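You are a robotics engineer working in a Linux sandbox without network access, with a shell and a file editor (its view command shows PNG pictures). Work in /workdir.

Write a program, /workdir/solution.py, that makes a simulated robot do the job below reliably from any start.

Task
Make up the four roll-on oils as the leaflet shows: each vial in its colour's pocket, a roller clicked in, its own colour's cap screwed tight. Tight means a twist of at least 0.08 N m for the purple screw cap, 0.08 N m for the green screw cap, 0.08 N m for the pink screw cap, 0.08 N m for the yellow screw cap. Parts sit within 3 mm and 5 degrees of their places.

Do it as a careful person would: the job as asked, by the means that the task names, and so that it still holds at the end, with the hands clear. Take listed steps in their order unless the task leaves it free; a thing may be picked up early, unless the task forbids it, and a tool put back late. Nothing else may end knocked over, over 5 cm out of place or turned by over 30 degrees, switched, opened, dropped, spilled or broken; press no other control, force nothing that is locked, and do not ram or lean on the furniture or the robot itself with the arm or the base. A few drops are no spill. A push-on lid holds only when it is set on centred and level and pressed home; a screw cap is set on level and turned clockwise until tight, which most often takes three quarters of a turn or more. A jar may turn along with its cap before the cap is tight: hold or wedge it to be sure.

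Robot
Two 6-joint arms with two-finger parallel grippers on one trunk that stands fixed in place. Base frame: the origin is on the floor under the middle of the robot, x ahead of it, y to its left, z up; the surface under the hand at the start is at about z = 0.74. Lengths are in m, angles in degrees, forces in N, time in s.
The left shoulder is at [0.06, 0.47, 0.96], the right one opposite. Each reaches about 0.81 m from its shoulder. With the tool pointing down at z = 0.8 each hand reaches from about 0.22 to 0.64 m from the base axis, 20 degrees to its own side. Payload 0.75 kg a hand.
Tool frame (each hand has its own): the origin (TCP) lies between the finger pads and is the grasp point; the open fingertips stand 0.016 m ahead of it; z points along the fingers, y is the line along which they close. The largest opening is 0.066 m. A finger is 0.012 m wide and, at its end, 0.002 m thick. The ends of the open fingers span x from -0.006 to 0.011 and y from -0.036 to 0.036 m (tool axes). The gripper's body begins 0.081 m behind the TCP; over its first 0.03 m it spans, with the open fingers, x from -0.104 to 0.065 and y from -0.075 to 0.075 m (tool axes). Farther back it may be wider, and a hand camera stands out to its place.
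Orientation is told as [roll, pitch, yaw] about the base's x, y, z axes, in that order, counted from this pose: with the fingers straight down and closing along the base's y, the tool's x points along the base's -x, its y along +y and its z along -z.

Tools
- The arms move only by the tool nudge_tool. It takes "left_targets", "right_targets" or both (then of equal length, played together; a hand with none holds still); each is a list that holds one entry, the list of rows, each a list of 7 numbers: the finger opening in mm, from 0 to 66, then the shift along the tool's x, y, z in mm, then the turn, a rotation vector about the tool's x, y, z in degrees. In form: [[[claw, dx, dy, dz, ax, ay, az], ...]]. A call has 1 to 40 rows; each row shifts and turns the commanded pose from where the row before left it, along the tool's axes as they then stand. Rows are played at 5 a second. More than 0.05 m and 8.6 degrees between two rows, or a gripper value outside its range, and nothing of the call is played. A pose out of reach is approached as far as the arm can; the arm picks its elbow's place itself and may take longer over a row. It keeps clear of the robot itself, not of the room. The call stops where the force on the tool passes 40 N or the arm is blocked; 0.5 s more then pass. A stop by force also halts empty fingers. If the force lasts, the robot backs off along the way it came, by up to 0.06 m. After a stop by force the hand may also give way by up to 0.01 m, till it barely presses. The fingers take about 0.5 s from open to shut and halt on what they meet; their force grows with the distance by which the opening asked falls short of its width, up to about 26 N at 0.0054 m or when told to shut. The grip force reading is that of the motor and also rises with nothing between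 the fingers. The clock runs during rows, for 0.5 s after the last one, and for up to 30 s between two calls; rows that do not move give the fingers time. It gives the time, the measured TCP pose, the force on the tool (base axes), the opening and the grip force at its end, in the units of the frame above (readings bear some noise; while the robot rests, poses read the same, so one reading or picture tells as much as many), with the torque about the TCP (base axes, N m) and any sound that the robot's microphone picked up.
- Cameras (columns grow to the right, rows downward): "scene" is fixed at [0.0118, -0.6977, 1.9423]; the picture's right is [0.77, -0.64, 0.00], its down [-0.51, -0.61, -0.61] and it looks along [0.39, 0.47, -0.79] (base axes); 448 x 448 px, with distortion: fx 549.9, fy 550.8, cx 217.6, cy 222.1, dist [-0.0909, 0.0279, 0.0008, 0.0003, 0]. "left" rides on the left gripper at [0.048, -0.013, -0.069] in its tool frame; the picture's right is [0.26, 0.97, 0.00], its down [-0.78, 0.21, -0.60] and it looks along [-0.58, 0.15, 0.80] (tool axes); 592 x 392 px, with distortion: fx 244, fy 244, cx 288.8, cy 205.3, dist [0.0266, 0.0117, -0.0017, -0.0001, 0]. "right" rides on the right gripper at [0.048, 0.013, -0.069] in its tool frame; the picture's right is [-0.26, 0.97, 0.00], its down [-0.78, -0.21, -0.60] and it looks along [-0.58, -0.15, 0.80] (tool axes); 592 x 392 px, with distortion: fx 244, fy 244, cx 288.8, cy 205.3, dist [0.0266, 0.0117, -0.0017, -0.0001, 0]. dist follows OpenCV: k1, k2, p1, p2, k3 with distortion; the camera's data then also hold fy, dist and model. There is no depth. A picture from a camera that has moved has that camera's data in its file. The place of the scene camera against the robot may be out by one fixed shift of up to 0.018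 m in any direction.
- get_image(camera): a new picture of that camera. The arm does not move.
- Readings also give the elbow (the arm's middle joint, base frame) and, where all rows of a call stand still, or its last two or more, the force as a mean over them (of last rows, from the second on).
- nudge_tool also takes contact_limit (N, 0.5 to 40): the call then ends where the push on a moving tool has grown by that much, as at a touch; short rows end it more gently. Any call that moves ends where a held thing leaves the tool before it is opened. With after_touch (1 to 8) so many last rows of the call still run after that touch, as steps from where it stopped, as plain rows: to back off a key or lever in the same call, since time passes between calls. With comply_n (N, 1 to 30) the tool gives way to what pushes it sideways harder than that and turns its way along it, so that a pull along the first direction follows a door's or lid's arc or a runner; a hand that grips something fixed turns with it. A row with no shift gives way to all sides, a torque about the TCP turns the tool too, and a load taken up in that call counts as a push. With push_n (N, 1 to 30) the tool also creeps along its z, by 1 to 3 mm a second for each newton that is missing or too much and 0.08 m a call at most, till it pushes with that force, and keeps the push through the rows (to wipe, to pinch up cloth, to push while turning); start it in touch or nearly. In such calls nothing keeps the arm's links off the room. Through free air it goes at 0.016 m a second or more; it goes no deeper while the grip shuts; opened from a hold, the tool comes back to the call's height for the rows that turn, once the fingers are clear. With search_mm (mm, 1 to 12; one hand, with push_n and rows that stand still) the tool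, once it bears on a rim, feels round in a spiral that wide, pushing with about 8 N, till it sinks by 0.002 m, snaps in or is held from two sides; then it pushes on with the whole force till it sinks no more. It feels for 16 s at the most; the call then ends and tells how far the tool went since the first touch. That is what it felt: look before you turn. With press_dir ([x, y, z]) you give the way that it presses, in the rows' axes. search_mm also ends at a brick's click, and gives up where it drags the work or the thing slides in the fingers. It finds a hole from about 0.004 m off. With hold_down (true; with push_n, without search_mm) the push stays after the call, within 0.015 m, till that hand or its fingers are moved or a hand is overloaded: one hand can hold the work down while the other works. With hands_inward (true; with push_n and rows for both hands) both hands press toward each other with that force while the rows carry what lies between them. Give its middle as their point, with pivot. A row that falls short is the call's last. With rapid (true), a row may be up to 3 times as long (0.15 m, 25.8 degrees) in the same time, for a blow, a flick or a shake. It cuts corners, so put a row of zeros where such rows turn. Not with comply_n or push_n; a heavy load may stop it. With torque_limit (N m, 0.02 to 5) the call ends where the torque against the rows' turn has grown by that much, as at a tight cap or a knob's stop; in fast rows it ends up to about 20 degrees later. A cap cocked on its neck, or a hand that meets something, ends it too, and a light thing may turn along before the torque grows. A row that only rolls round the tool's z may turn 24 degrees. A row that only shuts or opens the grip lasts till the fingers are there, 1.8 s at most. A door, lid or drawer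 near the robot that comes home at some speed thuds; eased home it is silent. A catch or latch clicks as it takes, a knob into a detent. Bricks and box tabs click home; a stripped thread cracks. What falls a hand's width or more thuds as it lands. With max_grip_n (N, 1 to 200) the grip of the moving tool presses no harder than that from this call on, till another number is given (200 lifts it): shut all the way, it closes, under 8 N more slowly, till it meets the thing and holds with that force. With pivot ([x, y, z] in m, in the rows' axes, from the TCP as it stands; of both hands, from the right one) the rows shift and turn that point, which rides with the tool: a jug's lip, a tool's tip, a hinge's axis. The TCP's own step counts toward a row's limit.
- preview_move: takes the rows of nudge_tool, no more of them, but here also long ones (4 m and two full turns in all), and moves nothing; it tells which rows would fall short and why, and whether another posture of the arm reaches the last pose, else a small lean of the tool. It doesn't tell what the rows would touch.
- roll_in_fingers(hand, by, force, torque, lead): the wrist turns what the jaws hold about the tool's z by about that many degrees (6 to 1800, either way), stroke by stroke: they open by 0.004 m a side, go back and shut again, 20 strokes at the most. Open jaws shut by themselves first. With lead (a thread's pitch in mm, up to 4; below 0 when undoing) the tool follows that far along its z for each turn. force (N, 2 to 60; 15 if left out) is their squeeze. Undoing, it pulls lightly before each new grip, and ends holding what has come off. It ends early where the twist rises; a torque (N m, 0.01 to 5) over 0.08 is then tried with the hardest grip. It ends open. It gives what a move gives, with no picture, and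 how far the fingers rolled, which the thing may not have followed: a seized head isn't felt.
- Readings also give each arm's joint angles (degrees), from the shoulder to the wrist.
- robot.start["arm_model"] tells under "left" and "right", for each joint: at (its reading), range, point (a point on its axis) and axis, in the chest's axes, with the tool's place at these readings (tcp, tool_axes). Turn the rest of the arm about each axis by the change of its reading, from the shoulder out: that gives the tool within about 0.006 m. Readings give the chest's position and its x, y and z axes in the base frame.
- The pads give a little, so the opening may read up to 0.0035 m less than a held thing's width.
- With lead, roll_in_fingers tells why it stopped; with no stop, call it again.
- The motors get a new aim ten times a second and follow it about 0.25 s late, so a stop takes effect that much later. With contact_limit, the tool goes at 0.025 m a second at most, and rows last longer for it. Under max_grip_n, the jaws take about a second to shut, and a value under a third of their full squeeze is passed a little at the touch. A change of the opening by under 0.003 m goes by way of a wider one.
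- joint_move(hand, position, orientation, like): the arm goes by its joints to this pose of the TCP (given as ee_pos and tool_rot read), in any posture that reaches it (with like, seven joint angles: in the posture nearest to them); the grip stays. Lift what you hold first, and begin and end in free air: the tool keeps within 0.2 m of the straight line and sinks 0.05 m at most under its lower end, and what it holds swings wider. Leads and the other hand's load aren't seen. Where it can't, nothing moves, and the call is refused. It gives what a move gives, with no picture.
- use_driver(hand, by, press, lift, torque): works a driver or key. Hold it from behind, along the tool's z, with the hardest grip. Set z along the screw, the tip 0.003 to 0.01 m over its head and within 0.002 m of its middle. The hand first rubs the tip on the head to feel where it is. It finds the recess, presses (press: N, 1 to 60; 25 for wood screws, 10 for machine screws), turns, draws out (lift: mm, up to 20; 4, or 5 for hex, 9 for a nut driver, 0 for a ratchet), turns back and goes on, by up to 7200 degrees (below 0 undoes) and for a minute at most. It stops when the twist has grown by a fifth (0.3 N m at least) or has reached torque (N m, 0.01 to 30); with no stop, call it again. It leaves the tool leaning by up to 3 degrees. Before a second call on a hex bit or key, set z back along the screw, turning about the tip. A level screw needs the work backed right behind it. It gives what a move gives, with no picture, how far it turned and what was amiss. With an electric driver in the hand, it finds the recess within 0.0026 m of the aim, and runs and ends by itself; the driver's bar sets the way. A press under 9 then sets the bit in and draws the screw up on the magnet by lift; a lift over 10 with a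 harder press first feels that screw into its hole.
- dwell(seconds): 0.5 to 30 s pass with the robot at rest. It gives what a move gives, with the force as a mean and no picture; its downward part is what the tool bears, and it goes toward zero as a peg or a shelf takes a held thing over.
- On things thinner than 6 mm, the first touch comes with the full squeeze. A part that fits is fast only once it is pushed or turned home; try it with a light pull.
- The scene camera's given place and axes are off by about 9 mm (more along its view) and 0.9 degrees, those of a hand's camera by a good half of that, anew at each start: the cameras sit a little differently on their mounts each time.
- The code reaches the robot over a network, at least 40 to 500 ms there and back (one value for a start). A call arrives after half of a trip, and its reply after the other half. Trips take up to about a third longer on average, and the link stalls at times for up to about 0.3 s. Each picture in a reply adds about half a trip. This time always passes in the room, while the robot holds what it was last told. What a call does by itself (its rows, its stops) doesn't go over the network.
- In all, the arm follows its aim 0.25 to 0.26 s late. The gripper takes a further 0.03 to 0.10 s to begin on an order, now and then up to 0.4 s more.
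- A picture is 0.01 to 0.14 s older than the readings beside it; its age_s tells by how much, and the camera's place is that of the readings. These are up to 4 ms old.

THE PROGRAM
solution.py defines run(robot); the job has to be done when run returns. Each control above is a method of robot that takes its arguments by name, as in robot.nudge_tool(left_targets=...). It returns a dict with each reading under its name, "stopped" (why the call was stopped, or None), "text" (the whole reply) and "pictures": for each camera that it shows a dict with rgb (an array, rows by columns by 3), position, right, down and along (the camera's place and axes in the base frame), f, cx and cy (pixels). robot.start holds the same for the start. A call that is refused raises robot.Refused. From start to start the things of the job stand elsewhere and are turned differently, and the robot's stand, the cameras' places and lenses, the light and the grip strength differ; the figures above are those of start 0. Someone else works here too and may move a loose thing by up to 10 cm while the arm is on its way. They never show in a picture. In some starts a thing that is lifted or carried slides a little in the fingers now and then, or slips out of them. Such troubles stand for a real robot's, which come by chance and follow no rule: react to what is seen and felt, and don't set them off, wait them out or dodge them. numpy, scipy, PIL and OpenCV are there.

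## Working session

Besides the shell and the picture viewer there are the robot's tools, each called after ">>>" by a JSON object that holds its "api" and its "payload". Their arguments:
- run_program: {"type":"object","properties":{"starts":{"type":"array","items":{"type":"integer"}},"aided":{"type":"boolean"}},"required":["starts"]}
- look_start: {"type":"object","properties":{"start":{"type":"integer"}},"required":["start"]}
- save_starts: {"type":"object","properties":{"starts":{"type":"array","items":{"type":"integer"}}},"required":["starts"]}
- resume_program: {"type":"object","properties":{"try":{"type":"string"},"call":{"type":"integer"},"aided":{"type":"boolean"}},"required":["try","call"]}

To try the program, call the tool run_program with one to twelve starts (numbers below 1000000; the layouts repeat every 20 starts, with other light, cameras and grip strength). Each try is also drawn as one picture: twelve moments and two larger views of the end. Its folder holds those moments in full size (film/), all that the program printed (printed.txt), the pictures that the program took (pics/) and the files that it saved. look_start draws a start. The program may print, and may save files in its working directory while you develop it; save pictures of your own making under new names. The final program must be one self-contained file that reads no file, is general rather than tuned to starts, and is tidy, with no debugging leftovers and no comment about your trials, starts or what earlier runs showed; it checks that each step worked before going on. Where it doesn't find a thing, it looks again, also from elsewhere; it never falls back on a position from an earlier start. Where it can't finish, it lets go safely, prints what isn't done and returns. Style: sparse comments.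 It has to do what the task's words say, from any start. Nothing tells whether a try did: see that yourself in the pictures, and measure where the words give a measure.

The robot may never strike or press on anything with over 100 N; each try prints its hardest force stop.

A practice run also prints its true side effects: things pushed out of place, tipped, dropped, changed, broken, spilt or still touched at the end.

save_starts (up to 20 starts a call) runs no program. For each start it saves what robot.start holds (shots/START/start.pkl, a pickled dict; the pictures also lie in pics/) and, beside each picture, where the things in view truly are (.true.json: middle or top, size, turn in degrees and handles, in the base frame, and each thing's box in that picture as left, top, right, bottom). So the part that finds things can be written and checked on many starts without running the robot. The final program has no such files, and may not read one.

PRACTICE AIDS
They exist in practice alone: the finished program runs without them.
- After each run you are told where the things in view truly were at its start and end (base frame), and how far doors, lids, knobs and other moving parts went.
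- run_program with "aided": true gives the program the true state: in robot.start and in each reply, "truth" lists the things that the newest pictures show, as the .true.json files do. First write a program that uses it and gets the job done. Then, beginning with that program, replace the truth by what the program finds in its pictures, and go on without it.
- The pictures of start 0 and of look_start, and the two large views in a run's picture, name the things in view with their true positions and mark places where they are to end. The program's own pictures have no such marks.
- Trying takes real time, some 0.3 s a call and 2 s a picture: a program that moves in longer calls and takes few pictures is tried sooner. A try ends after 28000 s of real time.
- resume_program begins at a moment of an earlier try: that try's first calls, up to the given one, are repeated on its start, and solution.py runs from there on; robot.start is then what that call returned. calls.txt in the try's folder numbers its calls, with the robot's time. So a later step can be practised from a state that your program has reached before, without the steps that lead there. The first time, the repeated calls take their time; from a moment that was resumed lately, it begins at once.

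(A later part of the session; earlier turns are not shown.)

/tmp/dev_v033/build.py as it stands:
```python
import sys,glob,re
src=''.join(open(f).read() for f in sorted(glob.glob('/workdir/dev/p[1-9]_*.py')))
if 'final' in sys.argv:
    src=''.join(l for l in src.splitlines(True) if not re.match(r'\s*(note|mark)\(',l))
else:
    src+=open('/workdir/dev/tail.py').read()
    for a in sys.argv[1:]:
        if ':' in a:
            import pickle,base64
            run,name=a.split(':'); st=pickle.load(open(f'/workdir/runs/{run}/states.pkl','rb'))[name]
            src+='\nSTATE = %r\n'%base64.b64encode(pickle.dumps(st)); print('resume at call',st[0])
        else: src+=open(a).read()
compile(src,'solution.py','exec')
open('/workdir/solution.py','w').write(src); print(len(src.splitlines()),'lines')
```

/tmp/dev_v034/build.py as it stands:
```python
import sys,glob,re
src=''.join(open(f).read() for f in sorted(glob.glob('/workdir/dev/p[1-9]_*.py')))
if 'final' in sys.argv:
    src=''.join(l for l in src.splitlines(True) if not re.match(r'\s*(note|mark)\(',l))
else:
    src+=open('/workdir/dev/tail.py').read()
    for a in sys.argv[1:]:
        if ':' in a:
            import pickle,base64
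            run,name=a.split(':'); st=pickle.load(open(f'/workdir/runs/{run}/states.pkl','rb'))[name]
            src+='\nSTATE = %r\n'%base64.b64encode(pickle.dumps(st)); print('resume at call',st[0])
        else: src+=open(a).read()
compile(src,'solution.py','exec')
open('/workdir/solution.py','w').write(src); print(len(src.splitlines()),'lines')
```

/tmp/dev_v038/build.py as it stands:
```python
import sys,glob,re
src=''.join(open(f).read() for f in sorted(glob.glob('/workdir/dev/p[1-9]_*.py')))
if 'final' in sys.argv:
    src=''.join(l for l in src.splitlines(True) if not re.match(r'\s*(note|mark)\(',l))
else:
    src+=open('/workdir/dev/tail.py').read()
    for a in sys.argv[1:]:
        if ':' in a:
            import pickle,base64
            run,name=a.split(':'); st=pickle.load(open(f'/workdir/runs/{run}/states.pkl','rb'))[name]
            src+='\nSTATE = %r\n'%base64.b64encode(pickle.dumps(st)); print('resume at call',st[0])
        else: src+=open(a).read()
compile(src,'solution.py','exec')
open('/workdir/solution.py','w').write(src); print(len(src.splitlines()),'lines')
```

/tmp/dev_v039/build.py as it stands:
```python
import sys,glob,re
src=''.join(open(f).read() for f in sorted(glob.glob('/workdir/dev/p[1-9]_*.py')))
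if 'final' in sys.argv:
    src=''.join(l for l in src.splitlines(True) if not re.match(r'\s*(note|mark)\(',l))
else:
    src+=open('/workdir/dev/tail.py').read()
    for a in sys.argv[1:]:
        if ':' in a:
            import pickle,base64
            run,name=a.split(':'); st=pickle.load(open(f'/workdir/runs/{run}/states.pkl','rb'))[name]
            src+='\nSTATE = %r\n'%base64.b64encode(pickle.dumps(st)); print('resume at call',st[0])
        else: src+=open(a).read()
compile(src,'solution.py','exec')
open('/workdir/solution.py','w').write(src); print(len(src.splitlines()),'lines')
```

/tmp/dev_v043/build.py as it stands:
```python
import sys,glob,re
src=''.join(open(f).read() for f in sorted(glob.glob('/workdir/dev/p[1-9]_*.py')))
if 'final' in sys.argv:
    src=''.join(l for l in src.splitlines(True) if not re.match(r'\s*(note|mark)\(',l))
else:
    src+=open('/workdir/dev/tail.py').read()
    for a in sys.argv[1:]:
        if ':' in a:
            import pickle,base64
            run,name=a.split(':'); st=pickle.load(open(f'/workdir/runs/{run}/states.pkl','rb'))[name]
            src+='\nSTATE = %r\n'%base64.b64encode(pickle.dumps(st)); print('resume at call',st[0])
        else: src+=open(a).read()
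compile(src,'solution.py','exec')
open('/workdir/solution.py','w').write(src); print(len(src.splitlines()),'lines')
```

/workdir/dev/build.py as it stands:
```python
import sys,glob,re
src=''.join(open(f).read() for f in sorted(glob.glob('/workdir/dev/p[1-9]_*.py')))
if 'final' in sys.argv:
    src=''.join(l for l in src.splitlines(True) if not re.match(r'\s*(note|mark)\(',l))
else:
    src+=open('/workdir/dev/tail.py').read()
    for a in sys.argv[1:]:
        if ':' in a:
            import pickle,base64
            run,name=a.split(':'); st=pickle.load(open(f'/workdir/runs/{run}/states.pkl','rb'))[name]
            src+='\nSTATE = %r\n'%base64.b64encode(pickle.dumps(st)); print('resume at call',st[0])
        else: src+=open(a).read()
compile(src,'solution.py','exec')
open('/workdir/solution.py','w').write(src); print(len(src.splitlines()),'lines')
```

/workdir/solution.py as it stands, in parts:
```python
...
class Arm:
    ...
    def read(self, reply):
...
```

View /workdir/runs/053_start212/film.png

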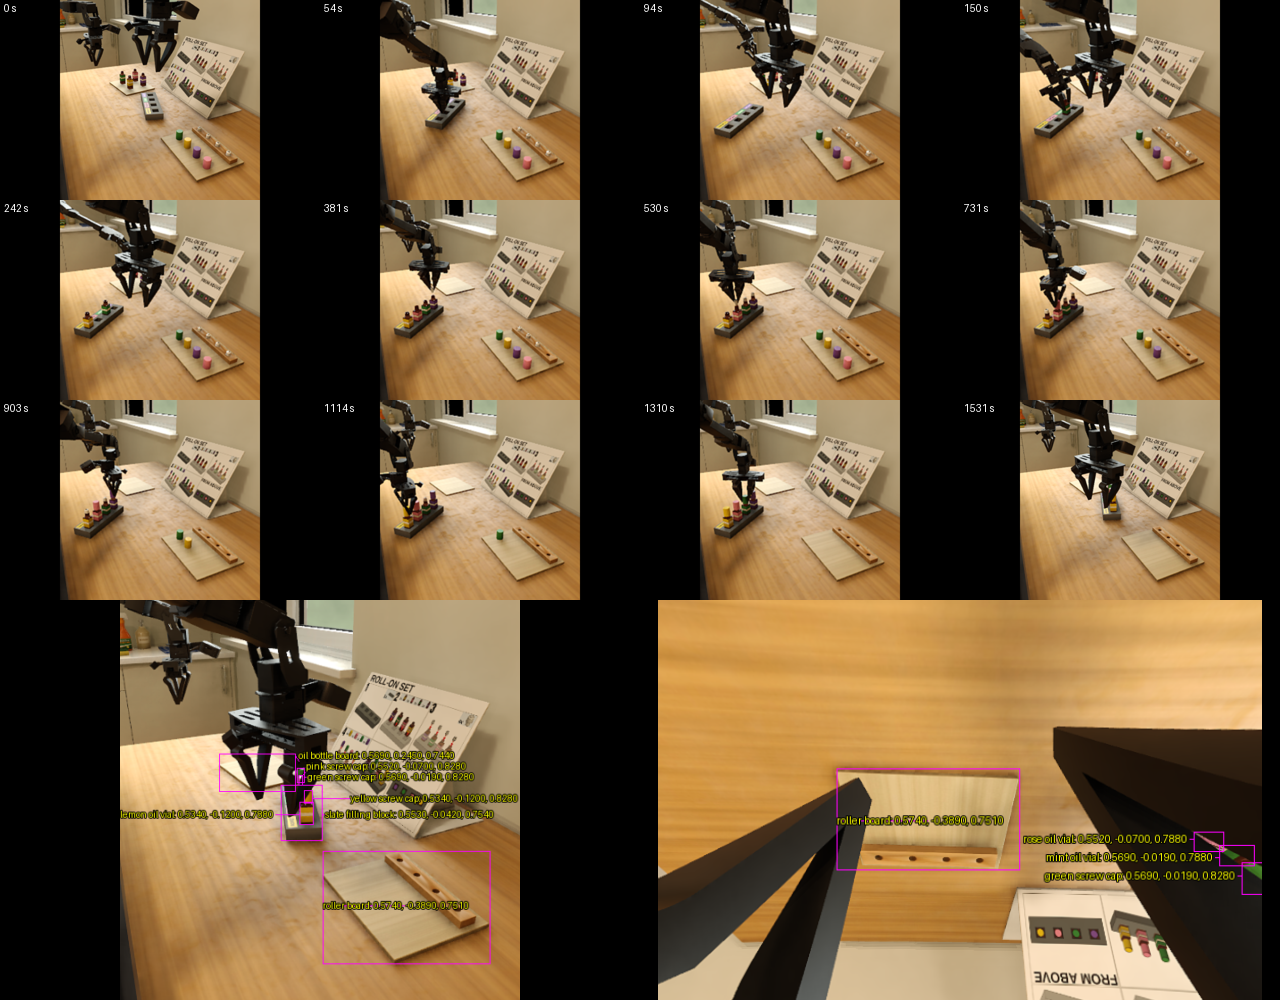

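```bash
cd /workdir && python3 dev/build.py final && python3 -m py_compile solution.py && awk 'length>120{print FILENAME": "FNR": "length}' solution.py; grep -n "note(\|mark(\|truth\|LIFT\|show(\|checkpoint\|open(\|pickle" solution.py; python3 - <<'E'
import ast,re
s=open('/workdir/solution.py').read(); t=ast.parse(s)
names=[n.name for n in ast.walk(t) if isinstance(n,(ast.FunctionDef,ast.ClassDef))]
names+=[x.id for n in t.body if isinstance(n,ast.Assign) for tg in n.targets for x in ast.walk(tg) if isinstance(x,ast.Name)]
names+=[(a.asname or a.name) for n in t.body if isinstance(n,(ast.Import,ast.ImportFrom)) for a in n.names]
print('unused',[n for n in names if len(re.findall(r'\b'+re.escape(n)+r'\b',s))<2 and not n.startswith('__')])
for f in ast.walk(t):
    if isinstance(f,ast.FunctionDef):
        st={x.id for x in ast.walk(f) if isinstance(x,ast.Name) and isinstance(x.ctx,ast.Store)}
        ld={x.id for x in ast.walk(f) if isinstance(x,ast.Name) and isinstance(x.ctx,ast.Load)}
        if st-ld-{'_'}: print(f.name,st-ld-{'_'})
E
cp solution.py dev/final_v2.py; sed -n 1,420p solution.py
```

```text
1515 lines
unused ['run']
"""Makes up four roll-on oils: vials into their pockets, rollers clicked in, caps screwed tight."""
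import collections
import functools
import itertools

import cv2
import numpy as np
from scipy.spatial.transform import Rotation

MM = 1e-3
DEG = np.pi / 180
X, Y, Z = np.eye(3)
DOWN = np.diag([-1.0, 1.0, -1.0])
COLOURS = ("purple", "green", "pink", "yellow")


class Trouble(Exception):
    """A step has not worked and may be tried again."""


class Missing(Trouble):
    """A thing is nowhere to be seen or reached."""


# ---------------------------------------------------------------- poses

def skew(w):
    return np.array([[0, -w[2], w[1]], [w[2], 0, -w[0]], [-w[1], w[0], 0]])


def rot(w):
    angle = np.linalg.norm(w)
    if angle < 1e-12:
        return np.eye(3)
    k = skew(w) / angle
    return np.eye(3) + np.sin(angle) * k + (1 - np.cos(angle)) * k @ k


def rotvec(R):
    return Rotation.from_matrix(R).as_rotvec()


def unit(v):
    return v / np.maximum(np.linalg.norm(v, axis=-1, keepdims=True), 1e-12)


def pose(p=(0, 0, 0), R=np.eye(3)):
    T = np.eye(4)
    T[:3, :3], T[:3, 3] = R, p
    return T


def inv(T):
    return pose(-T[:3, :3].T @ T[:3, 3], T[:3, :3].T)


def apply(T, points):
    return np.asarray(points) @ T[:3, :3].T + T[:3, 3]


def shifted(T, d):
    return pose(T[:3, 3] + d, T[:3, :3])


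def stepped(T, step):
    return pose(T[:3, 3] + step[:3], rot(step[3:]) @ T[:3, :3])


def gap(A, B):
    """The step that takes pose A to pose B."""
    return np.r_[B[:3, 3] - A[:3, 3], rotvec(B[:3, :3] @ A[:3, :3].T)]


def heading(v):
    return np.arctan2(v[1], v[0])


def wrap(angle, period=2 * np.pi):
    return (angle + period / 2) % period - period / 2


def upright(p, yaw=0.0):
    return pose(p, rot(Z * yaw))


def raised(T, z):
    return shifted(T, Z * (z - T[2, 3]))


def levelled(T, z):
    return upright([T[0, 3], T[1, 3], z], heading(T[:3, 0]))


def backed(T, distance):
    return T @ pose(-Z * distance)


def apart(A, B):
    return np.linalg.norm(A[:2, 3] - B[:2, 3])


def lean_of(T):
    return np.arccos(min(abs(T[2, 2]), 1))


def hand_pose(p, yaw, tilt=0.0, point=np.zeros(3)):
    """Fingers down, then tipped forward by tilt towards the heading yaw, with this point of the tool at p."""
    return pose(p, rot(Z * yaw) @ rot(-Y * tilt) @ DOWN) @ pose(-point)


# ---------------------------------------------------------------- shapes

BOARD, BAR, BLOCK_TOP = 0.748, 0.762, 0.768
POCKETS = {c: np.array([54 * (i - 1.5), 8, 0]) * MM for i, c in enumerate(COLOURS)}
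LABEL = np.array([0, -30, 0.5]) * MM
POCKET_DEPTH = 16 * MM
FINGERTIP = np.array([3.7, 0, 15]) * MM
VIAL_HEIGHT, PLUG, CAP_LOOSE, CAP_TIGHT, PITCH = np.array([72, 9, 67.3, 61.3, 3]) * MM

ANY, DARKER, BRIGHTER = np.zeros(3), -unit(np.ones(3)), unit(np.ones(3))
WHITER = unit(np.array([0.0, 0.4, 1.0]))
TINGES = dict(zip(COLOURS, unit(np.array([[0.4, -0.8, 0.7], [-0.7, 0.8, -0.1], [0.9, -0.4, -0.2], [0.6, 0.3, -0.8]]))))


def edges(points, along, inward, contrast):
    """Rows of: point, direction of the edge, direction to its inner side, that side's colour step."""
    return np.hstack(np.broadcast_arrays(points, unit(along), inward, contrast))


def line(a, b, count, inward, contrast=ANY, trim=0.08):
    a, b = np.asarray(a, float), np.asarray(b, float)
    return edges(a + np.linspace(trim, 1 - trim, count)[:, None] * (b - a), b - a, inward, contrast)


def frame(centre, half_x, half_y, counts, contrast):
    rows = []
    for side in (-1, 1):
        for across, along, count in ((Y * half_y, X * half_x, counts[0]), (X * half_x, Y * half_y, counts[1])):
            middle = centre + side * across
            rows.append(line(middle - along, middle + along, count, -side * unit(across), contrast))
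    return np.vstack(rows)


def ring(radius, z, half=0.0):
    """A circle, or with half a square of that half width with corners of that radius (mm)."""
    a = (np.arange(32) + 0.5) * np.pi / 16
    out = np.stack([np.cos(a), np.sin(a)], 1)
    xy = radius * out + (half - radius if half else 0) * np.sign(out)
    return np.c_[xy, np.full(len(a), z)] * MM


def solid(*rings):
    return np.vstack([ring(*r) for r in rings])


class Sight:
    """Convex solids as seen from eye, in thousandths of a radian."""

    def __init__(self, eye, target):
        look = unit(target - eye)
        right = unit(np.cross(look, [0.31, 0.77, 0.56]))
        self.eye, self.axes = eye, np.stack([right, np.cross(look, right), look], 1)

    def flat(self, points):
        local = (points - self.eye) @ self.axes
        return 1000 * local[:, :2] / np.maximum(local[:, 2:], 1e-4)

    def hull(self, points):
        return points[cv2.convexHull(self.flat(points).astype(np.float32), returnPoints=False)[:, 0]]

    def beside(self, points, hull, margin):
        corners = self.flat(hull)
        sides = unit(np.roll(corners, -1, 0) - corners)
        d = self.flat(points)[:, None] - corners
        return (sides[:, 0] * d[..., 1] - sides[:, 1] * d[..., 0]).min(1) < -margin


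def outline(solids, eye, contrasts, spacing):
    """The outline of a union of convex solids."""
    sight = Sight(eye, solids[0].mean(0))
    hulls = [sight.hull(s) for s in solids]
    rows = []
    for hull, contrast in zip(hulls, contrasts):
        steps = np.roll(hull, -1, 0) - hull
        lengths = np.linalg.norm(steps, axis=1)
        ends = np.cumsum(lengths)
        at = np.arange(spacing / 2, ends[-1], spacing)
        i = np.searchsorted(ends, at)
        points = hull[i] + steps[i] * (1 - (ends[i] - at) / lengths[i])[:, None]
        keep = np.ones(len(points), bool)
        for other in hulls:
            if other is not hull:
                keep &= sight.beside(points, other, 1)
        rows.append(edges(points, steps[i], hull.mean(0) - points, contrast)[keep])
    return np.vstack(rows)


class Block:
    """The block with the parts in it. Origin in the middle of the top, x to the yellow pocket, labels at -y."""
    size = 22 * MM
    corners = np.array([[x, y, 0] for x in (-112, 112) for y in (-36, 36)]) * MM
    bare = np.vstack(
        [frame(np.zeros(3), 112 * MM, 36 * MM, (30, 10), ANY)]
        + [frame(p - Z * 1.2 * MM, 12.5 * MM, 12.5 * MM, (7, 7), DARKER) for p in POCKETS.values()]
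        + [frame(p + LABEL, 24.5 * MM, 9 * MM, (10, 5), TINGES[c]) for c, p in POCKETS.items()])

    def __init__(self, parts, eye):
        self.model = self.bare
        for shape, p in sorted(parts, key=lambda part: (-np.linalg.norm((part[1] - eye)[:2]), part[1][2])):
            sight = Sight(eye, p)
            for points in shape.solids:
                self.model = self.model[sight.beside(self.model[:, :3], sight.hull(points + p), 6)]
            own = shape.edges(eye - p)[::2]
            own = own[own[:, 2] > max(0, MM - p[2]) - 1e-6]
            self.model = np.vstack([self.model, own + np.r_[p, np.zeros(9)]])

    def edges(self, eye):
        return self.model


class Vial:
    """Origin in the middle of the foot, the faces square to x and y. The glass has a bright rim, left out here."""
    name, floor, symmetry = "vial", BOARD, 90 * DEG
    size, radius, height, undershoot = np.array([6, 13, 72, 1.5]) * MM
    blobs = [(colour, 38, 10) for colour in COLOURS] + [("dark", 58, 0)]
    grip_height, width, opening = np.array([36, 24, 40]) * MM
    grip_point, tilt, turns = np.array([3, 0, 8]) * MM, 25 * DEG, np.radians([0, 90, -90])
    solids = [solid((2.1, 1.7, 11.7), (2.1, 54.8, 11.7)), solid((0.1, 19.25, 12.12), (0.1, 52.4, 12.12)),
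              solid((11.5, 54.8), (7.55, 58.4)), solid((7.55, 58.4), (7.45, 72.2))]

    def faces(self, eye):
        return [out for out in (X, Y, -X, -Y) if unit(eye - out * 12 * MM - Z * 35 * MM) @ out > 0.2]

    def edges(self, eye):
        rows = [outline(self.solids, eye, (DARKER, ANY, DARKER, DARKER), 2 * MM)]
        for out in self.faces(eye):
            half = np.cross(Z, out) * 11 * MM
            for z, up, contrast in ((19.25, 1, BRIGHTER), (33.2, 1, WHITER), (40.35, -1, WHITER), (52.4, -1, BRIGHTER)):
                middle = (out * 12.12 + Z * z) * MM
                rows.append(line(middle - half, middle + half, 8, Z * up, contrast))
        return np.vstack(rows)

    def swatches(self, eye):
        """Points that have its colour, and points that show the light on it."""
        return [np.array([out * 12.12 + np.cross(Z, out) * a + Z * z for out in self.faces(eye)
                          for a in (-7, -2, 2, 7) for z in heights]).reshape(-1, 3) * MM
                for heights in ((24, 28, 45, 48), (36, 37.5))]


class Cap:
    """Origin in the middle of the rim."""
    name, floor, symmetry = "cap", BOARD, 1e-9
    size, radius, height, undershoot = np.array([7, 11.4, 30, 0.4]) * MM
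    blobs = [(colour, 18, 0) for colour in COLOURS]
    grip_height, width, opening = np.array([21, 22.8, 40]) * MM
    grip_point, tilt, turns = np.zeros(3), 0.0, np.radians([0, 25, -25, 50, -50, 75, -75])
    solids = [solid((11.4, 0), (11.4, 28.8), (10.35, 29.8))]

    def edges(self, eye):
        return outline(self.solids, eye, (ANY,), 1.5 * MM)

    def swatches(self, eye):
        return solid((7, 8), (7, 22)), ring(24, 0)


class Roller:
    """Origin in the middle of the flange's underside, the plug below it."""
    name, floor, symmetry = "roller", BAR, 1e-9
    size, radius, height, undershoot = np.array([4, 7.6, 14, 0.5]) * MM
    blobs = [("white", 8, 0)]
    grip_height, width, opening = np.array([1.5, 14.5, 32]) * MM
    grip_point, tilt, turns = FINGERTIP, 10 * DEG, np.radians([0, 30, -30])
    solids = [solid((7.7, 0), (7.7, 1.3)), solid((7.05, 1.3), (7.05, 9.7), (5.3, 11.4), (3.2, 13), (1.2, 13.9)),
              solid((5, -0.5), (5, -7.8), (4.5, -8.8))]
    ball = ring(4.2, 10.8)

    def edges(self, eye):
        ball = edges(self.ball, np.cross(Z, self.ball), -self.ball * [1, 1, 0], DARKER)
        return np.vstack([outline(self.solids, eye, (WHITER, WHITER, ANY), 1 * MM),
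                          ball[self.ball @ (eye * [1, 1, 0]) > 0]])


VIAL, CAP, ROLLER = Vial(), Cap(), Roller()


def finger_edges(opening):
    """Straight edges of both fingers in the tool frame: the tip, the inner and the outer flank."""
    rows = []
    for side in (-1, 1):
        near, far, root, back = finger_corners(opening, side)[:4]
        rows += [line(near, far, 8, Y * side, trim=0.2), line(far, root, 24, Y * side, trim=0.04),
                 line(near, back, 18, -X, trim=0.1)]
    return np.vstack(rows)


def finger_corners(opening, side):
    corners = np.array([[8.79, 0.27, 15.3], [-1.2, -0.11, 14.23], [-20.92, 5.49, -40], [14.5, 15.3, -15],
                        [17, 6, -40]]) * MM
    return (corners + Y * opening / 2) * [1, side, 1]


def hand_points(opening):
    """Points on the outside of the fingers and under the camera, in the tool frame."""
    flanks = [np.linspace([tip, 2, 15], [root, 28, -45], 11) * MM + Y * opening / 2
              for tip, root in ((9, 20), (-1, -22))]
    camera = np.array(list(itertools.product((35, 65), (-35, 0, 35), (-60, -80)))) * MM
    return np.vstack([*flanks, *(flank * [1, -1, 1] for flank in flanks), camera])


# ---------------------------------------------------------------- pictures

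class Lens:
    def __init__(self, picture):
        self.focal = np.array([picture["f"], picture.get("fy", picture["f"])])
        self.centre = np.array([picture["cx"], picture["cy"]])
        self.dist = np.array(picture.get("dist", np.zeros(5)), float)

    def project(self, points):
        x, y = np.moveaxis(np.clip(points[..., :2] / np.maximum(points[..., 2:], 1e-4), -9, 9), -1, 0)
        k1, k2, p1, p2, k3 = self.dist
        r2 = x * x + y * y
        gain = 1 + r2 * (k1 + r2 * (k2 + r2 * k3))
        return np.stack([x * gain + 2 * p1 * x * y + p2 * (r2 + 2 * x * x),
                         y * gain + 2 * p2 * x * y + p1 * (r2 + 2 * y * y)], -1) * self.focal + self.centre

    def slopes(self, points):
        at = self.project(points)
        return at, np.stack([self.project(points + d * 1e-5) - at for d in (X, Y, Z)], -1) / 1e-5


def sample(image, at):
    flat = at.reshape(-1, 2).astype(np.float32)
    padded = np.vstack([flat, np.zeros((-len(flat) % 256, 2), np.float32)]).reshape(-1, 256, 2)
    values = cv2.remap(image, padded, None, cv2.INTER_LINEAR, borderMode=cv2.BORDER_REPLICATE)
    return values.reshape(-1, *image.shape[2:])[:len(flat)].reshape(*at.shape[:-1], *image.shape[2:])


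def camera_pose(picture):
    u, _, v = np.linalg.svd(np.stack([picture["right"], picture["down"], picture["along"]], 1))
    return pose(picture["position"], u @ v)


def spread(shift, height, tilt, yaw):
    """Standard deviations of a pose (mm, degrees) as an information matrix."""
    return np.diag(np.r_[np.array([shift, shift, height]) * MM, np.array([tilt, tilt, yaw]) * DEG] ** -2.0)


LOOSE = spread(15, 15, 8, 15)
PLAY_IN_HAND = np.array([0.35 * MM, 0.3 * MM, 0.6 * MM, 0.7 * DEG, 1.1 * DEG, DEG])
HUES = {"purple": (283, 38), "green": (125, 45), "pink": (337, 30), "yellow": (50, 16)}
PAINTS, WOOD = np.array([[0.48, 0.3, 0.64], [0.22, 0.55, 0.21], [0.9, 0.56, 0.7], [0.93, 0.81, 0.08]]), 0.74


def tint(rgb, colour):
    """How much each pixel looks like this colour, from 0 to 1."""
    if colour == "white":
        return rgb.min(-1) / (rgb.max(-1) + 10)
    if colour == "dark":
        return 1 - rgb[..., 1] / 255
    hue, saturation, value = np.moveaxis(cv2.cvtColor(rgb / 255, cv2.COLOR_RGB2HSV), 2, 0)
    middle, width = HUES[colour]
    bounds = {"pink": (0.08, 0.2, 0.55, 0.75), "yellow": (0.55, 0.8, 2, 3)}.get(colour, (0.12, 0.3, 2, 3))
    return (np.exp(-(wrap(hue - middle, 360) / width) ** 4) * np.interp(saturation, bounds, [0, 1, 1, 0])
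            * np.interp(value, [0.1, 0.22], [0, 1])).astype(np.float32)


class Fit:
    def __init__(self, T, hits, seen, information):
        self.pose, self.hits, self.seen, self.information = T, hits, seen, information
        self.share = hits / max(seen, 1)
        self.score = hits * self.share

    def good(self, hits, share):
        return self.hits >= hits and self.share >= share


class View:
    """A hand camera's picture. All places are in the base frame as the calibrated arm sees it."""
    EDGE_NOISE = 0.7

    def __init__(self, arm, picture, joints, opening):
        self.arm, self.joints, self.opening = arm, joints, opening
        self.lens = Lens(picture)
        balanced = np.minimum(picture["rgb"].astype(np.float32) * arm.white, 255 * arm.white.min())
        self.image = cv2.GaussianBlur(balanced, (0, 0), 0.7)
        self.glare = 0.93 * 255 * arm.white.min()
        self.size = np.array(self.image.shape[1::-1])

    @property
    def tool(self):
        return self.arm.true_pose(self.joints)

    @property
    def camera(self):
        return self.tool @ self.arm.mount

    def project(self, points):
        return self.lens.project(apply(inv(self.camera), points))

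    def in_hand(self, shape, T):
        """The play of a held part along and about the tool's axes, as information on its pose."""
        R, lever = self.tool[:3, :3], T[:3, 3] - apply(self.tool, shape.grip_point)
        A = np.block([[R, -skew(lever) @ R], [np.zeros((3, 3)), R]]) * PLAY_IN_HAND
        return np.linalg.inv(A @ A.T)

    def mask(self, covers=()):
        """Where the fingers, or the solids of these (shape, pose) pairs, hide the scene."""
        mask = np.zeros(self.image.shape[:2], np.uint8)
        to_camera = inv(self.arm.mount)
        clouds = []
        for side in (-1, 1):
            near, far, root, back, brace = finger_corners(self.opening, side)
            knuckle = (np.array([[21, 8, -28], [21, 8, -50], [-20, 8, -60]]) * MM + Y * self.opening / 2) * [1, side, 1]
            clouds += [apply(to_camera, [near, far, far + (root - far) * 1.4, near + (back - near) * 1.6, brace]),
                       apply(to_camera, np.vstack([knuckle, knuckle + Y * side * 50 * MM]))]
        clouds += [apply(inv(self.camera) @ T, s) for shape, T in covers for s in shape.solids]
        for cloud in clouds:
            cloud = cloud[cloud[:, 2] > 5 * MM]
            if len(cloud) > 2:
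                cloud[:, :2] = np.clip(cloud[:, :2], -1.6 * cloud[:, 2:], 1.6 * cloud[:, 2:])
```

```bash
cd /workdir && sed -n 421,880p dev/final_v2.py
```

```text
                cv2.fillConvexPoly(mask, cv2.convexHull(self.lens.project(cloud).round().astype(np.int32)), 1)
        return cv2.dilate(mask, np.ones((5, 5), np.uint8))

    def free(self, at, mask):
        inside = ((at > 2) & (at < self.size - 3)).all(-1)
        pixel = np.clip(at, 0, self.size - 1).round().astype(int)
        return inside & (mask[pixel[..., 1], pixel[..., 0]] == 0)

    def match(self, model, T, radius, mask):
        """Seeks each model edge across its picture. T takes the model to the camera."""
        points, R = apply(T, model[:, :3]), T[:3, :3]
        at, slopes = self.lens.slopes(points)
        along = unit(np.einsum("nij,nj->ni", slopes, model[:, 3:6] @ R.T))
        normal = along[:, ::-1] * [-1, 1]
        normal *= np.sign(np.einsum("ni,nij,nj->n", normal, slopes, model[:, 6:9] @ R.T) + 1e-12)[:, None]
        seen = self.free(at, mask) & (points[:, 2] > 15 * MM)
        steps = np.arange(-radius - 1, radius + 1.01, 0.5)
        across = at[:, None] + steps[:, None] * normal[:, None]
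        profile = sum(sample(self.image, across + k * along[:, None]) for k in (-1, 0, 1)) / 3
        seen &= profile[:, np.abs(steps) < 3].min((1, 2)) < self.glare
        change, steps = profile[:, 2:] - profile[:, :-2], steps[1:-1]
        size, expected = np.linalg.norm(change, axis=2), np.einsum("nsc,nc->ns", change, model[:, 9:])
        strength = size * np.clip(np.where(model[:, 9:].any(1)[:, None], 3 * expected / (size + 1e-6), 1), 0, 1)
        peak = (strength[:, 1:-1] >= strength[:, 2:]) & (strength[:, 1:-1] > strength[:, :-2])
        peak &= self.free(across[:, 2:-2], mask)
        best = (peak * np.sqrt(strength[:, 1:-1]) * np.exp(-0.5 * (steps[1:-1] / radius) ** 2)).argmax(1) + 1
        rows = np.arange(len(best))
        a, b, c = (strength[rows, best + k] for k in (-1, 0, 1))
        offset = steps[best] + 0.5 * np.clip(0.5 * (a - c) / np.minimum(a - 2 * b + c, -1e-6), -1, 1)
        found = seen & peak[rows, best - 1] & (b > 4)
        return offset, np.einsum("ni,nij->nj", normal, slopes), found, seen

    def fit(self, shape, guess, prior, mask, radii=(6, 4, 3, 2, 2), start=None, above=-1.0):
        """Fits a shape's pose to the picture's edges. Its edges under the height above are hidden."""
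        camera = self.camera
        T = guess if start is None else start
        for radius in radii:
            model = shape.edges(apply(inv(T), camera[:3, 3]))
            model = model[model[:, 2] > above - 1e-6]
            if len(model) < 6:
                return Fit(guess, 0, 0, np.zeros((6, 6)))
            offset, slope, found, seen = self.match(model, inv(camera) @ T, radius, mask)
            slope = slope[found] @ camera[:3, :3].T
            J = np.hstack([slope, np.cross(model[found, :3] @ T[:3, :3].T, slope)])
            step, back, offset = np.zeros(6), gap(T, guess), offset[found]
            for width in (2.0, 1.0, 1.0, 1.0):
                weight = 1 / (1 + ((offset - J @ step) / (width * max(0.5, radius / 4))) ** 2) / self.EDGE_NOISE ** 2
                information = J.T @ (J * weight[:, None])
                step = np.linalg.solve(information + prior, J.T @ (weight * offset) + prior @ back)
            T = stepped(T, step)
        return Fit(T, int((np.abs(offset - J @ step) < 0.8).sum()), int(seen.sum()), information)

    def search(self, shape, guess, scatter, prior, mask, tries=6, above=-1.0, enough=0.85):
        """The best fit from several beginnings round the guess."""
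        distance = np.linalg.norm(guess[:3, 3] - self.camera[:3, 3])
        widest = min(30, max(5, shape.size * self.lens.focal[0] / max(distance, 0.05)))
        radii = [*np.geomspace(widest, 2, int(np.log(widest / 2) / 0.38) + 2).round(), 2]
        steps = np.random.default_rng(0).normal(size=(tries, 6)) @ np.linalg.cholesky(np.linalg.inv(scatter)).T
        best = self.fit(shape, guess, prior, mask, (4, 3, 2, 2), above=above)
        margin = 1.15
        for step in [np.zeros(6), *steps]:
            if best.good(25, enough):
                break
            fit = self.fit(shape, guess, prior, mask, radii, stepped(guess, step), above)
            if fit.score > best.score * margin:
                best, margin = fit, 1
        return best

    def spots(self, colour, height, radius, mask, count=4):
        """Places at this height over the table where the picture has blobs of that colour and size."""
        cell = 2 * MM
        grid = np.stack([*np.meshgrid(np.arange(0.15, 0.72, cell), np.arange(-0.7, 0.6, cell))], -1)
        grid = np.dstack([grid, np.full(grid.shape[:2], height)])
        local = apply(inv(self.camera), grid)
        at = self.lens.project(local)
        free = (self.free(at, mask) & (local[..., 2] > 0.03) & (local[..., 2] < 0.45)).astype(np.float32)
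        plane = sample(tint(self.image, colour), at) * free
        inner, outer = (cv2.GaussianBlur(plane, (0, 0), k * radius / cell)
                        / (cv2.GaussianBlur(free, (0, 0), k * radius / cell) + 0.05) for k in (0.7, 1.8))
        score = (inner - outer) * free
        peaks = np.argwhere((score == cv2.dilate(score, np.ones((9, 9), np.uint8))) & (score > 0.04))
        return [grid[i, j] for i, j in sorted(peaks, key=lambda ij: -score[tuple(ij)])[:count]]

    def median(self, points, mask):
        at = self.project(points)
        at = at[self.free(at, mask)]
        return np.median(sample(self.image, at), 0) if len(at) > 3 else None

    def colour_misfits(self, shape, T, mask):
        """How unlike each of the four colours a part looks."""
        paint, backdrop = (apply(T, points) for points in shape.swatches(apply(inv(T), self.camera[:3, 3])))
        rgb, light = self.median(paint, mask), self.median(backdrop, mask | self.mask([(shape, T)] * (shape is CAP)))
        if rgb is None or light is None:
            return np.zeros(len(COLOURS))
        miss = np.sqrt(rgb / (1 + (light if shape is VIAL else light[0] / WOOD))) - np.sqrt(PAINTS)
        return np.linalg.norm(miss - 0.5 * miss.mean(1, keepdims=True), axis=1)

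    def sightings(self, shape, height, mask, share, known=None):
        """Fits of the upright parts of this shape, beginning where one was seen before."""
        def beginnings():
            if known is not None:
                yield known[:3, 3], [heading(known[:3, 0])]
            for colour, level, depth in shape.blobs:
                for p in self.spots(colour, height + level * MM, shape.radius, mask, 8 if shape is ROLLER else 4):
                    away = unit((p - self.camera[:3, 3]) * [1, 1, 0])
                    yield p + away * depth * MM, np.arange(0, shape.symmetry, 31 * DEG)

        found, free = [], 1 + 0.2 * shape.symmetry / DEG
        for p, yaws in beginnings():
            p = np.r_[p[:2], height]
            scatter, prior = self.arm.prior(self, p, 3, 1, 0.5, free / 4), self.arm.prior(self, p, 12, 3, 0.5, free)
            for guess in (upright(p, yaw) for yaw in yaws):
                if all(apart(guess, T) > 1.3 * shape.radius for T in found):
                    fit = self.search(shape, guess, scatter, prior, mask, 3, above=0)
                    if fit.good(36, share) and all(apart(fit.pose, T) > 1.3 * shape.radius for T in found):
                        found.append(fit.pose)
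                        yield fit


def calibrate_mount(views, nominal):
    """The camera's true pose on the hand, from where it sees the fingers at several openings."""
    prior = spread(6, 6, 0.7, 0.7)
    best = (0, nominal)
    for dx in (0, -5, 5, -10, 10):
        for dy in (0, -4, 4, -8, 8):
            mount, slack = shifted(nominal, np.array([dx, dy, 0]) * MM), np.zeros(len(views))
            for radius in (12, 8, 5, 3, 2, 2):
                rows, offsets, count = [], [], 0
                for k, view in enumerate(views):
                    model = finger_edges(view.opening + slack[k])
                    clear = np.zeros(view.image.shape[:2], np.uint8)
                    offset, slope, found, seen = view.match(model, inv(mount), radius, clear)
                    slope = slope @ mount[:3, :3].T
                    widen = np.outer(slope[:, 1] * np.sign(model[:, 1]) / 2, np.eye(len(views))[k])
                    rows.append(np.hstack([-slope, -np.cross(model[:, :3] - mount[:3, 3], slope), widen])[found])
                    offsets.append(offset[found])
                    count += seen.sum()
                J, offset = np.vstack(rows), np.concatenate(offsets)
                held = np.diag(np.r_[np.diag(prior), np.full(len(views), (0.12 * MM) ** -2)])
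                step = np.zeros(J.shape[1])
                for _ in range(4):
                    weight = 1 / (1 + ((offset - J @ step) / max(0.4, radius / 4)) ** 2) / 0.4 ** 2
                    step = np.linalg.solve(J.T @ (J * weight[:, None]) + held,
                                           J.T @ (weight * offset) + held @ np.r_[gap(mount, nominal), -slack])
                mount, slack = stepped(mount, step[:6]), slack + step[6:]
            share = (np.abs(offset - J @ step) < 0.7).sum() / count
            if share > best[0]:
                best = (share, mount)
            if share > 0.9:
                return best
    return best


# ---------------------------------------------------------------- arms

JOINTS = [0, 1, 3, 4, 5, 6]
OPEN = 66 * MM
WRIST_LENGTH, WRIST_REACH = 0.2, 0.595
SAFE_HEIGHT = 0.895


def row_for(T, step):
    return np.r_[step[:3] @ T[:3, :3] / MM, step[3:] @ T[:3, :3] / DEG].round(4).tolist()


class Chain:
    """Kinematics of one arm in the frame of its readings."""

    def __init__(self, start, side):
        model, chest = start["arm_model"][side], np.array(start["chest position"])
        self.at = np.radians(model["at"])[JOINTS]
        self.points = np.array(model["point"])[JOINTS] + chest
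        self.axes = unit(np.array(model["axis"])[JOINTS])
        u, _, v = np.linalg.svd(np.array(model["tool_axes"]).T)
        self.tool = pose(model["tcp"] + chest, u @ v)
        self.shoulder = self.points[1]

    def forward(self, joints):
        R, t, axes, points = np.eye(3), np.zeros(3), [], []
        for axis, point, angle in zip(self.axes, self.points, joints - self.at):
            axes.append(R @ axis)
            points.append(R @ point + t)
            turn = rot(axis * angle)
            R, t = R @ turn, t + R @ (point - turn @ point)
        T = pose(t, R) @ self.tool
        return T, np.vstack([np.cross(axes, T[:3, 3] - points).T, np.transpose(axes)])

    def solve(self, T, joints):
        for _ in range(50):
            now, J = self.forward(joints)
            miss = gap(now, T)
            if np.abs(miss).max() < 2e-6:
                return joints
            step = np.linalg.solve(J.T @ J + 1e-7 * np.eye(6), J.T @ miss)
            joints = joints + step * min(1, 0.3 / np.abs(step).max())
        return None


class Arm:
    """One arm with its hand camera. Its poses are true ones, as far as the pictures have calibrated it."""
    STIFFNESS = np.array([160, 205, 340, 65, 180, 30])

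    def __init__(self, robot, side):
        self.robot, self.side = robot, side
        self.chain = Chain(robot.start, side)
        self.offsets, self.doubt = np.zeros(6), np.diag(np.radians([1.0, 0.8, 1.0, 2.5, 2.5, 2.5]) ** 2)
        self.calibrated_at = self.chain.at
        self.bias = np.zeros(6)
        self.white = np.ones(3, np.float32)
        self.grip, self.command, self.sounds = OPEN, None, ""
        self.read(robot.start)
        self.given_mount = inv(self.chain.forward(self.joints)[0]) @ camera_pose(robot.start["pictures"][side])
        self.mount = self.given_mount

    def read(self, reply):
        self.reply = reply
        R = Rotation.from_euler("xyz", self.reading("tool_rot"), degrees=True).as_matrix() @ DOWN
        coarse = np.radians(self.reading("joint angles"))[JOINTS]
        fine = self.chain.solve(pose(self.reading("ee_pos"), R), coarse)
        self.joints = coarse if fine is None else fine
        self.opening = float(self.reading("opening"))
        self.sounds += str(reply.get("heard") or "")
        return reply

    def call(self, control, **arguments):
        try:
            return self.read(getattr(self.robot, control)(**arguments))
        except self.robot.Refused as refusal:
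            raise Trouble(f"the {self.side} arm refused a move: {refusal}") from None

    def reading(self, name):
        return np.array(self.reply[f"{self.side}_{name}"])

    def true_pose(self, joints):
        return self.chain.forward(joints + self.offsets)[0]

    @property
    def pose(self):
        return self.true_pose(self.joints)

    def joints_for(self, T, near):
        joints = self.chain.solve(T, near + self.offsets)
        if joints is None or np.abs(joints - self.offsets - near).max() > 1:
            raise Trouble(f"the {self.side} arm cannot reach {np.round(T[:3, 3], 3)}")
        return joints - self.offsets

    def spare_reach(self, T):
        return WRIST_REACH - np.linalg.norm(apply(T, -Z * WRIST_LENGTH) - self.chain.shoulder)

    def reaching(self, p, yaw, tilt, point):
        """The hand's pose with this point of the tool at p, tipped further if that is far away."""
        for tilt in np.arange(tilt, 46 * DEG, 3 * DEG):
            T = hand_pose(p, yaw, tilt, point)
            if min(self.spare_reach(T), self.spare_reach(backed(T, 0.05))) > 0.015:
                return T
        return None

    def facing(self, p):
        return heading(p - self.chain.shoulder)

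    def drawn_in(self, T, distance):
        return shifted(T, distance * unit((self.chain.shoulder - T[:3, 3]) * [1, 1, 0]))

    def within_reach(self, T):
        for _ in range(100):
            if self.spare_reach(T) < 0.01:
                T = self.drawn_in(T, 0.004)
        return T

    def lifted(self, T):
        return self.within_reach(raised(T, max(T[2, 3], SAFE_HEIGHT)))

    def look(self):
        picture = self.robot.get_image(camera=self.side)["pictures"][self.side]
        joints = self.chain.solve(camera_pose(picture) @ inv(self.given_mount), self.joints)
        self.joints = self.joints if joints is None else joints
        return View(self, picture, self.joints, self.opening)

    def levelling(self, joints, p):
        """How the seen height and tilt of a thing at p follow the joint offsets."""
        moved = np.abs(joints - self.calibrated_at).sum()
        self.doubt = self.doubt + np.diag(np.radians([0.1, 0.1, 0.1, 0.4, 0.4, 0.4]) ** 2) * moved
        self.calibrated_at = joints
        T, J = self.chain.forward(joints + self.offsets)
        return np.vstack([J[2] + np.cross(J[3:].T, p - T[:3, 3])[:, 2], J[3], J[4]])

    def prior(self, view, p, shift, height, tilt, yaw):
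        """What is known beforehand of the seen pose of a thing that stands at p."""
        H = self.levelling(view.joints, p)
        covariance = np.linalg.inv(spread(shift, height, tilt, yaw))
        covariance[2:5, 2:5] += H @ self.doubt @ H.T
        return np.linalg.inv(covariance)

    def calibrate(self, view, fit, height, noise):
        """Updates the joint offsets from a thing that stands upright at this height. Gives its corrected pose."""
        H, before = self.levelling(view.joints, fit.pose[:3, 3]), view.tool
        miss = np.r_[height - fit.pose[2, 3], np.cross(fit.pose[:3, 2], Z)[:2]]
        R = (np.linalg.inv(fit.information + LOOSE) + np.linalg.inv(noise))[2:5, 2:5]
        gain = self.doubt @ H.T @ np.linalg.inv(H @ self.doubt @ H.T + R)
        self.offsets = self.offsets + gain @ miss
        self.doubt = self.doubt - gain @ H @ self.doubt
        return view.tool @ inv(before) @ fit.pose

    def command_for(self, joints, way=0, force=np.zeros(3)):
        """The joints are springs with friction: the command leads them by their sag, drag and load."""
        J = self.chain.forward(joints)[1]
        lever = -J[2, 1]
        sag = np.radians([0, -2.82 * lever, -0.47, 0.03, 0.07, 0])
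        drag = np.radians([0.12, 0.7 + lever, 0.43, 0.13, 0.23, 0.18])
        return joints + self.bias + sag + way * drag + J[:3].T @ force / self.STIFFNESS

    def resync(self):
        """Makes the commanded pose known: rows count from it, and no reading tells it."""
        self.bias = np.zeros(6)
        T = self.chain.forward(self.command_for(self.joints))[0]
        angles = Rotation.from_matrix(T[:3, :3] @ DOWN).as_euler("xyz", degrees=True)
        self.command = T
        self.call("joint_move", hand=self.side, position=T[:3, 3].tolist(), orientation=angles.tolist(),
                  like=self.reading("joint angles").tolist())

    def gets_to(self, T):
        """Asks the robot whether the hand may come down to this pose without meeting the robot itself."""
        joints = self.chain.solve(T, self.joints + self.offsets)
        if joints is None:
            return False
        goal = self.chain.forward(self.command_for(joints - self.offsets))[0]
        stops = [self.command, self.lifted(goal), goal]
        rows = [[0, *row_for(A, gap(A, B))] for A, B in zip(stops, stops[1:])]
        return "short by" not in self.robot.preview_move(**{self.side + "_targets": [rows]})["text"]

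    def nudge(self, rows):
        stopped = self.call("nudge_tool", **{self.side + "_targets": [rows]})["stopped"]
        if stopped:
            raise Trouble(f"the {self.side} arm was stopped: {stopped}")

    def play(self, commands):
        """Plays one row for each of these joint commands."""
        rows = []
        for joints in commands:
            step = gap(self.command, self.chain.forward(joints)[0])
            count = int(max(np.linalg.norm(step[:3]) / 0.048, np.linalg.norm(step[3:]) / (8.3 * DEG))) + 1
            for _ in range(count):
                rows.append([self.grip / MM, *row_for(self.command, step / count)])
                self.command = stepped(self.command, step / count)
        for first in range(0, len(rows), 40):
            self.nudge(rows[first:first + 40])

    def follow(self, path, force=np.zeros(3)):
        """The commands that take the joints along a path."""
        way, commands = np.zeros(6), []
        for before, joints in zip(path, path[1:]):
            way = np.where(np.abs(joints - before) > 0.004 * DEG, np.sign(joints - before), way)
            if not commands:
                commands.append(self.command_for(before, way, force))
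            commands.append(self.command_for(joints, way, force))
        return commands + commands[-1:] * 2

    def path(self, stops, pace):
        """Joints along straight lines through these poses, a row apart, gently begun and ended."""
        poses = [self.pose, *stops]
        steps = [gap(a, b) for a, b in zip(poses, poses[1:])]
        ends = np.cumsum([0] + [max(np.linalg.norm(s[:3]), np.linalg.norm(s[3:]) * 0.25, 1e-9) for s in steps])
        count = int(np.ceil(1.3 * ends[-1] / pace))
        share = np.arange(1, count + 1) / count
        path = [self.joints]
        for at in (share - 0.5 * np.sin(2 * np.pi * share) / (2 * np.pi)) * ends[-1]:
            k = min(np.searchsorted(ends, at), len(steps)) - 1
            T = stepped(poses[k], steps[k] * np.interp(at, ends[k:k + 2], [0, 1]))
            path.append(self.joints_for(T, path[-1]))
        return path

    def move(self, *stops, pace=30 * MM, learn=True):
        path = self.path(stops, pace)
        self.play(self.follow(path) + [self.command_for(path[-1])])
        miss = path[-1] - self.joints
        if learn:
            if np.linalg.norm(gap(stops[-1], self.pose)[:3]) > 0.014:
                raise Trouble(f"the {self.side} arm has not got to where it was sent")
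            self.bias = np.clip(self.bias + 0.3 * miss * min(1, 0.5 * DEG / np.abs(miss).max()), -DEG, DEG)

    def travel(self, *stops, pace=30 * MM):
        """Goes over everything on the table to these poses."""
        self.move(self.lifted(self.pose), self.lifted(stops[0]), *stops, pace=pace)

    def settle(self, T, pace=5 * MM, within=0.8 * MM):
        """Moves in free air until the hand is as near to this pose as asked."""
        def error():
            miss = gap(self.pose, T)
            return max(np.linalg.norm(miss[:2]), abs(miss[2]) / 2, np.linalg.norm(miss[3:]) * 0.06)

        for attempt in range(7):
            if error() < within * max(1, attempt / 2.5):
                return
            self.move(T, pace=pace)
        if error() > 4 * MM:
            raise Trouble(f"the {self.side} arm does not settle")

    def haul(self, stops):
        """Moves against a level drag, which it learns from how far it falls short."""
        force = 8 * unit((stops[-1] - self.pose)[:3, 3] * [1, 1, 0])
        for T in stops:
            path = self.path([T], 12 * MM)
            self.play(self.follow(path, force))
            J = self.chain.forward(self.joints)[1][:2]
            force[:2] += 0.7 * np.linalg.solve(J @ (J / self.STIFFNESS).T, gap(self.pose, T)[:2])
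            force *= min(1, 18 / np.linalg.norm(force))
        self.resync()

    def press(self, force, depth=0.0, rows=5):
        """Presses straight down from where the hand is. What gives way is followed for this depth."""
        joints = self.joints_for(shifted(self.pose, -Z * depth), self.joints)
        start = self.chain.solve(self.command, self.joints)
        end = self.command_for(joints, force=-Z * force)
        self.play([*np.linspace(start, end, rows + 1)[1:], end, end, end])

    def relax(self):
        self.play([self.command_for(self.joints)] * 2)

    def set_grip(self, opening, rows=4):
        self.grip = opening
        self.nudge([[opening / MM] + [0] * 6] * rows)

    def twist(self, angle):
        """Turns the hand along a cap's thread and gives the torque against it."""
        feed = PITCH * angle / (2 * np.pi)
        self.nudge([[self.grip / MM, 0, 0, feed / MM / 2, 0, 0, angle / DEG / 2]] * 2)
        self.command = self.command @ pose(Z * feed, rot(Z * angle))
        return -self.reading("torque") @ self.pose[:3, 2]


# ---------------------------------------------------------------- the job

STROKE, TORQUE = 260 * DEG, 0.16
PATIENCE = 12
# Where a hand's camera is aimed first and next; places to act on come from the pictures alone.
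FIRST_LOOK = {"block": (0.57, -0.07), "vial": (0.575, 0.25), "roller": (0.6, -0.39), "cap": (0.54, -0.39)}
ROUND_ABOUT = [(0, 0), (-0.05, 0.1), (-0.05, -0.1), (-0.16, 0), (0.05, 0), (-0.2, 0.14), (-0.2, -0.14)]
# Where the block may be pushed: a point of its side, the way, and its turn for each metre that its middle goes.
SPOTS = [(np.array([112, 0, -20]) * MM, -X, 0)] + [
    (np.array([x, -36, -20]) * MM, Y, bend) for x, bend in ((80, 9.3), (45, 8), (15, 5.5), (-45, -8), (-80, -9.3))]
RESTS = {"left": hand_pose([0.38, 0.33, 0.95], -20 * DEG), "right": hand_pose([0.38, -0.36, 0.95], 15 * DEG)}


def turned_near(shape, T, yaw):
    """The same upright part, with its x as near to that heading as its symmetry allows."""
    return upright(T[:3, 3], yaw + wrap(heading(T[:3, 0]) - yaw, shape.symmetry))


def clearance(grasp, shape, others):
    """How far the open hand stays from these other parts on its way to a grasp."""
    points = np.vstack([apply(backed(grasp, back), hand_points(shape.opening)) for back in (0, 0.015, 0.03, 0.05)])
    gaps = [np.maximum(np.linalg.norm(points[:, :2] - T[:2, 3], axis=1) - 1.15 * shape.radius,
                       points[:, 2] - T[2, 3] - shape.height).min() for T in others]
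    return min(gaps, default=1)


def dragged(block, point, goal):
    """Where the block ends when this point of it is pulled straight to the goal."""
    centre, yaw = block[:3, 3], heading(block[:3, 0])
    for left in range(20, 0, -1):
```

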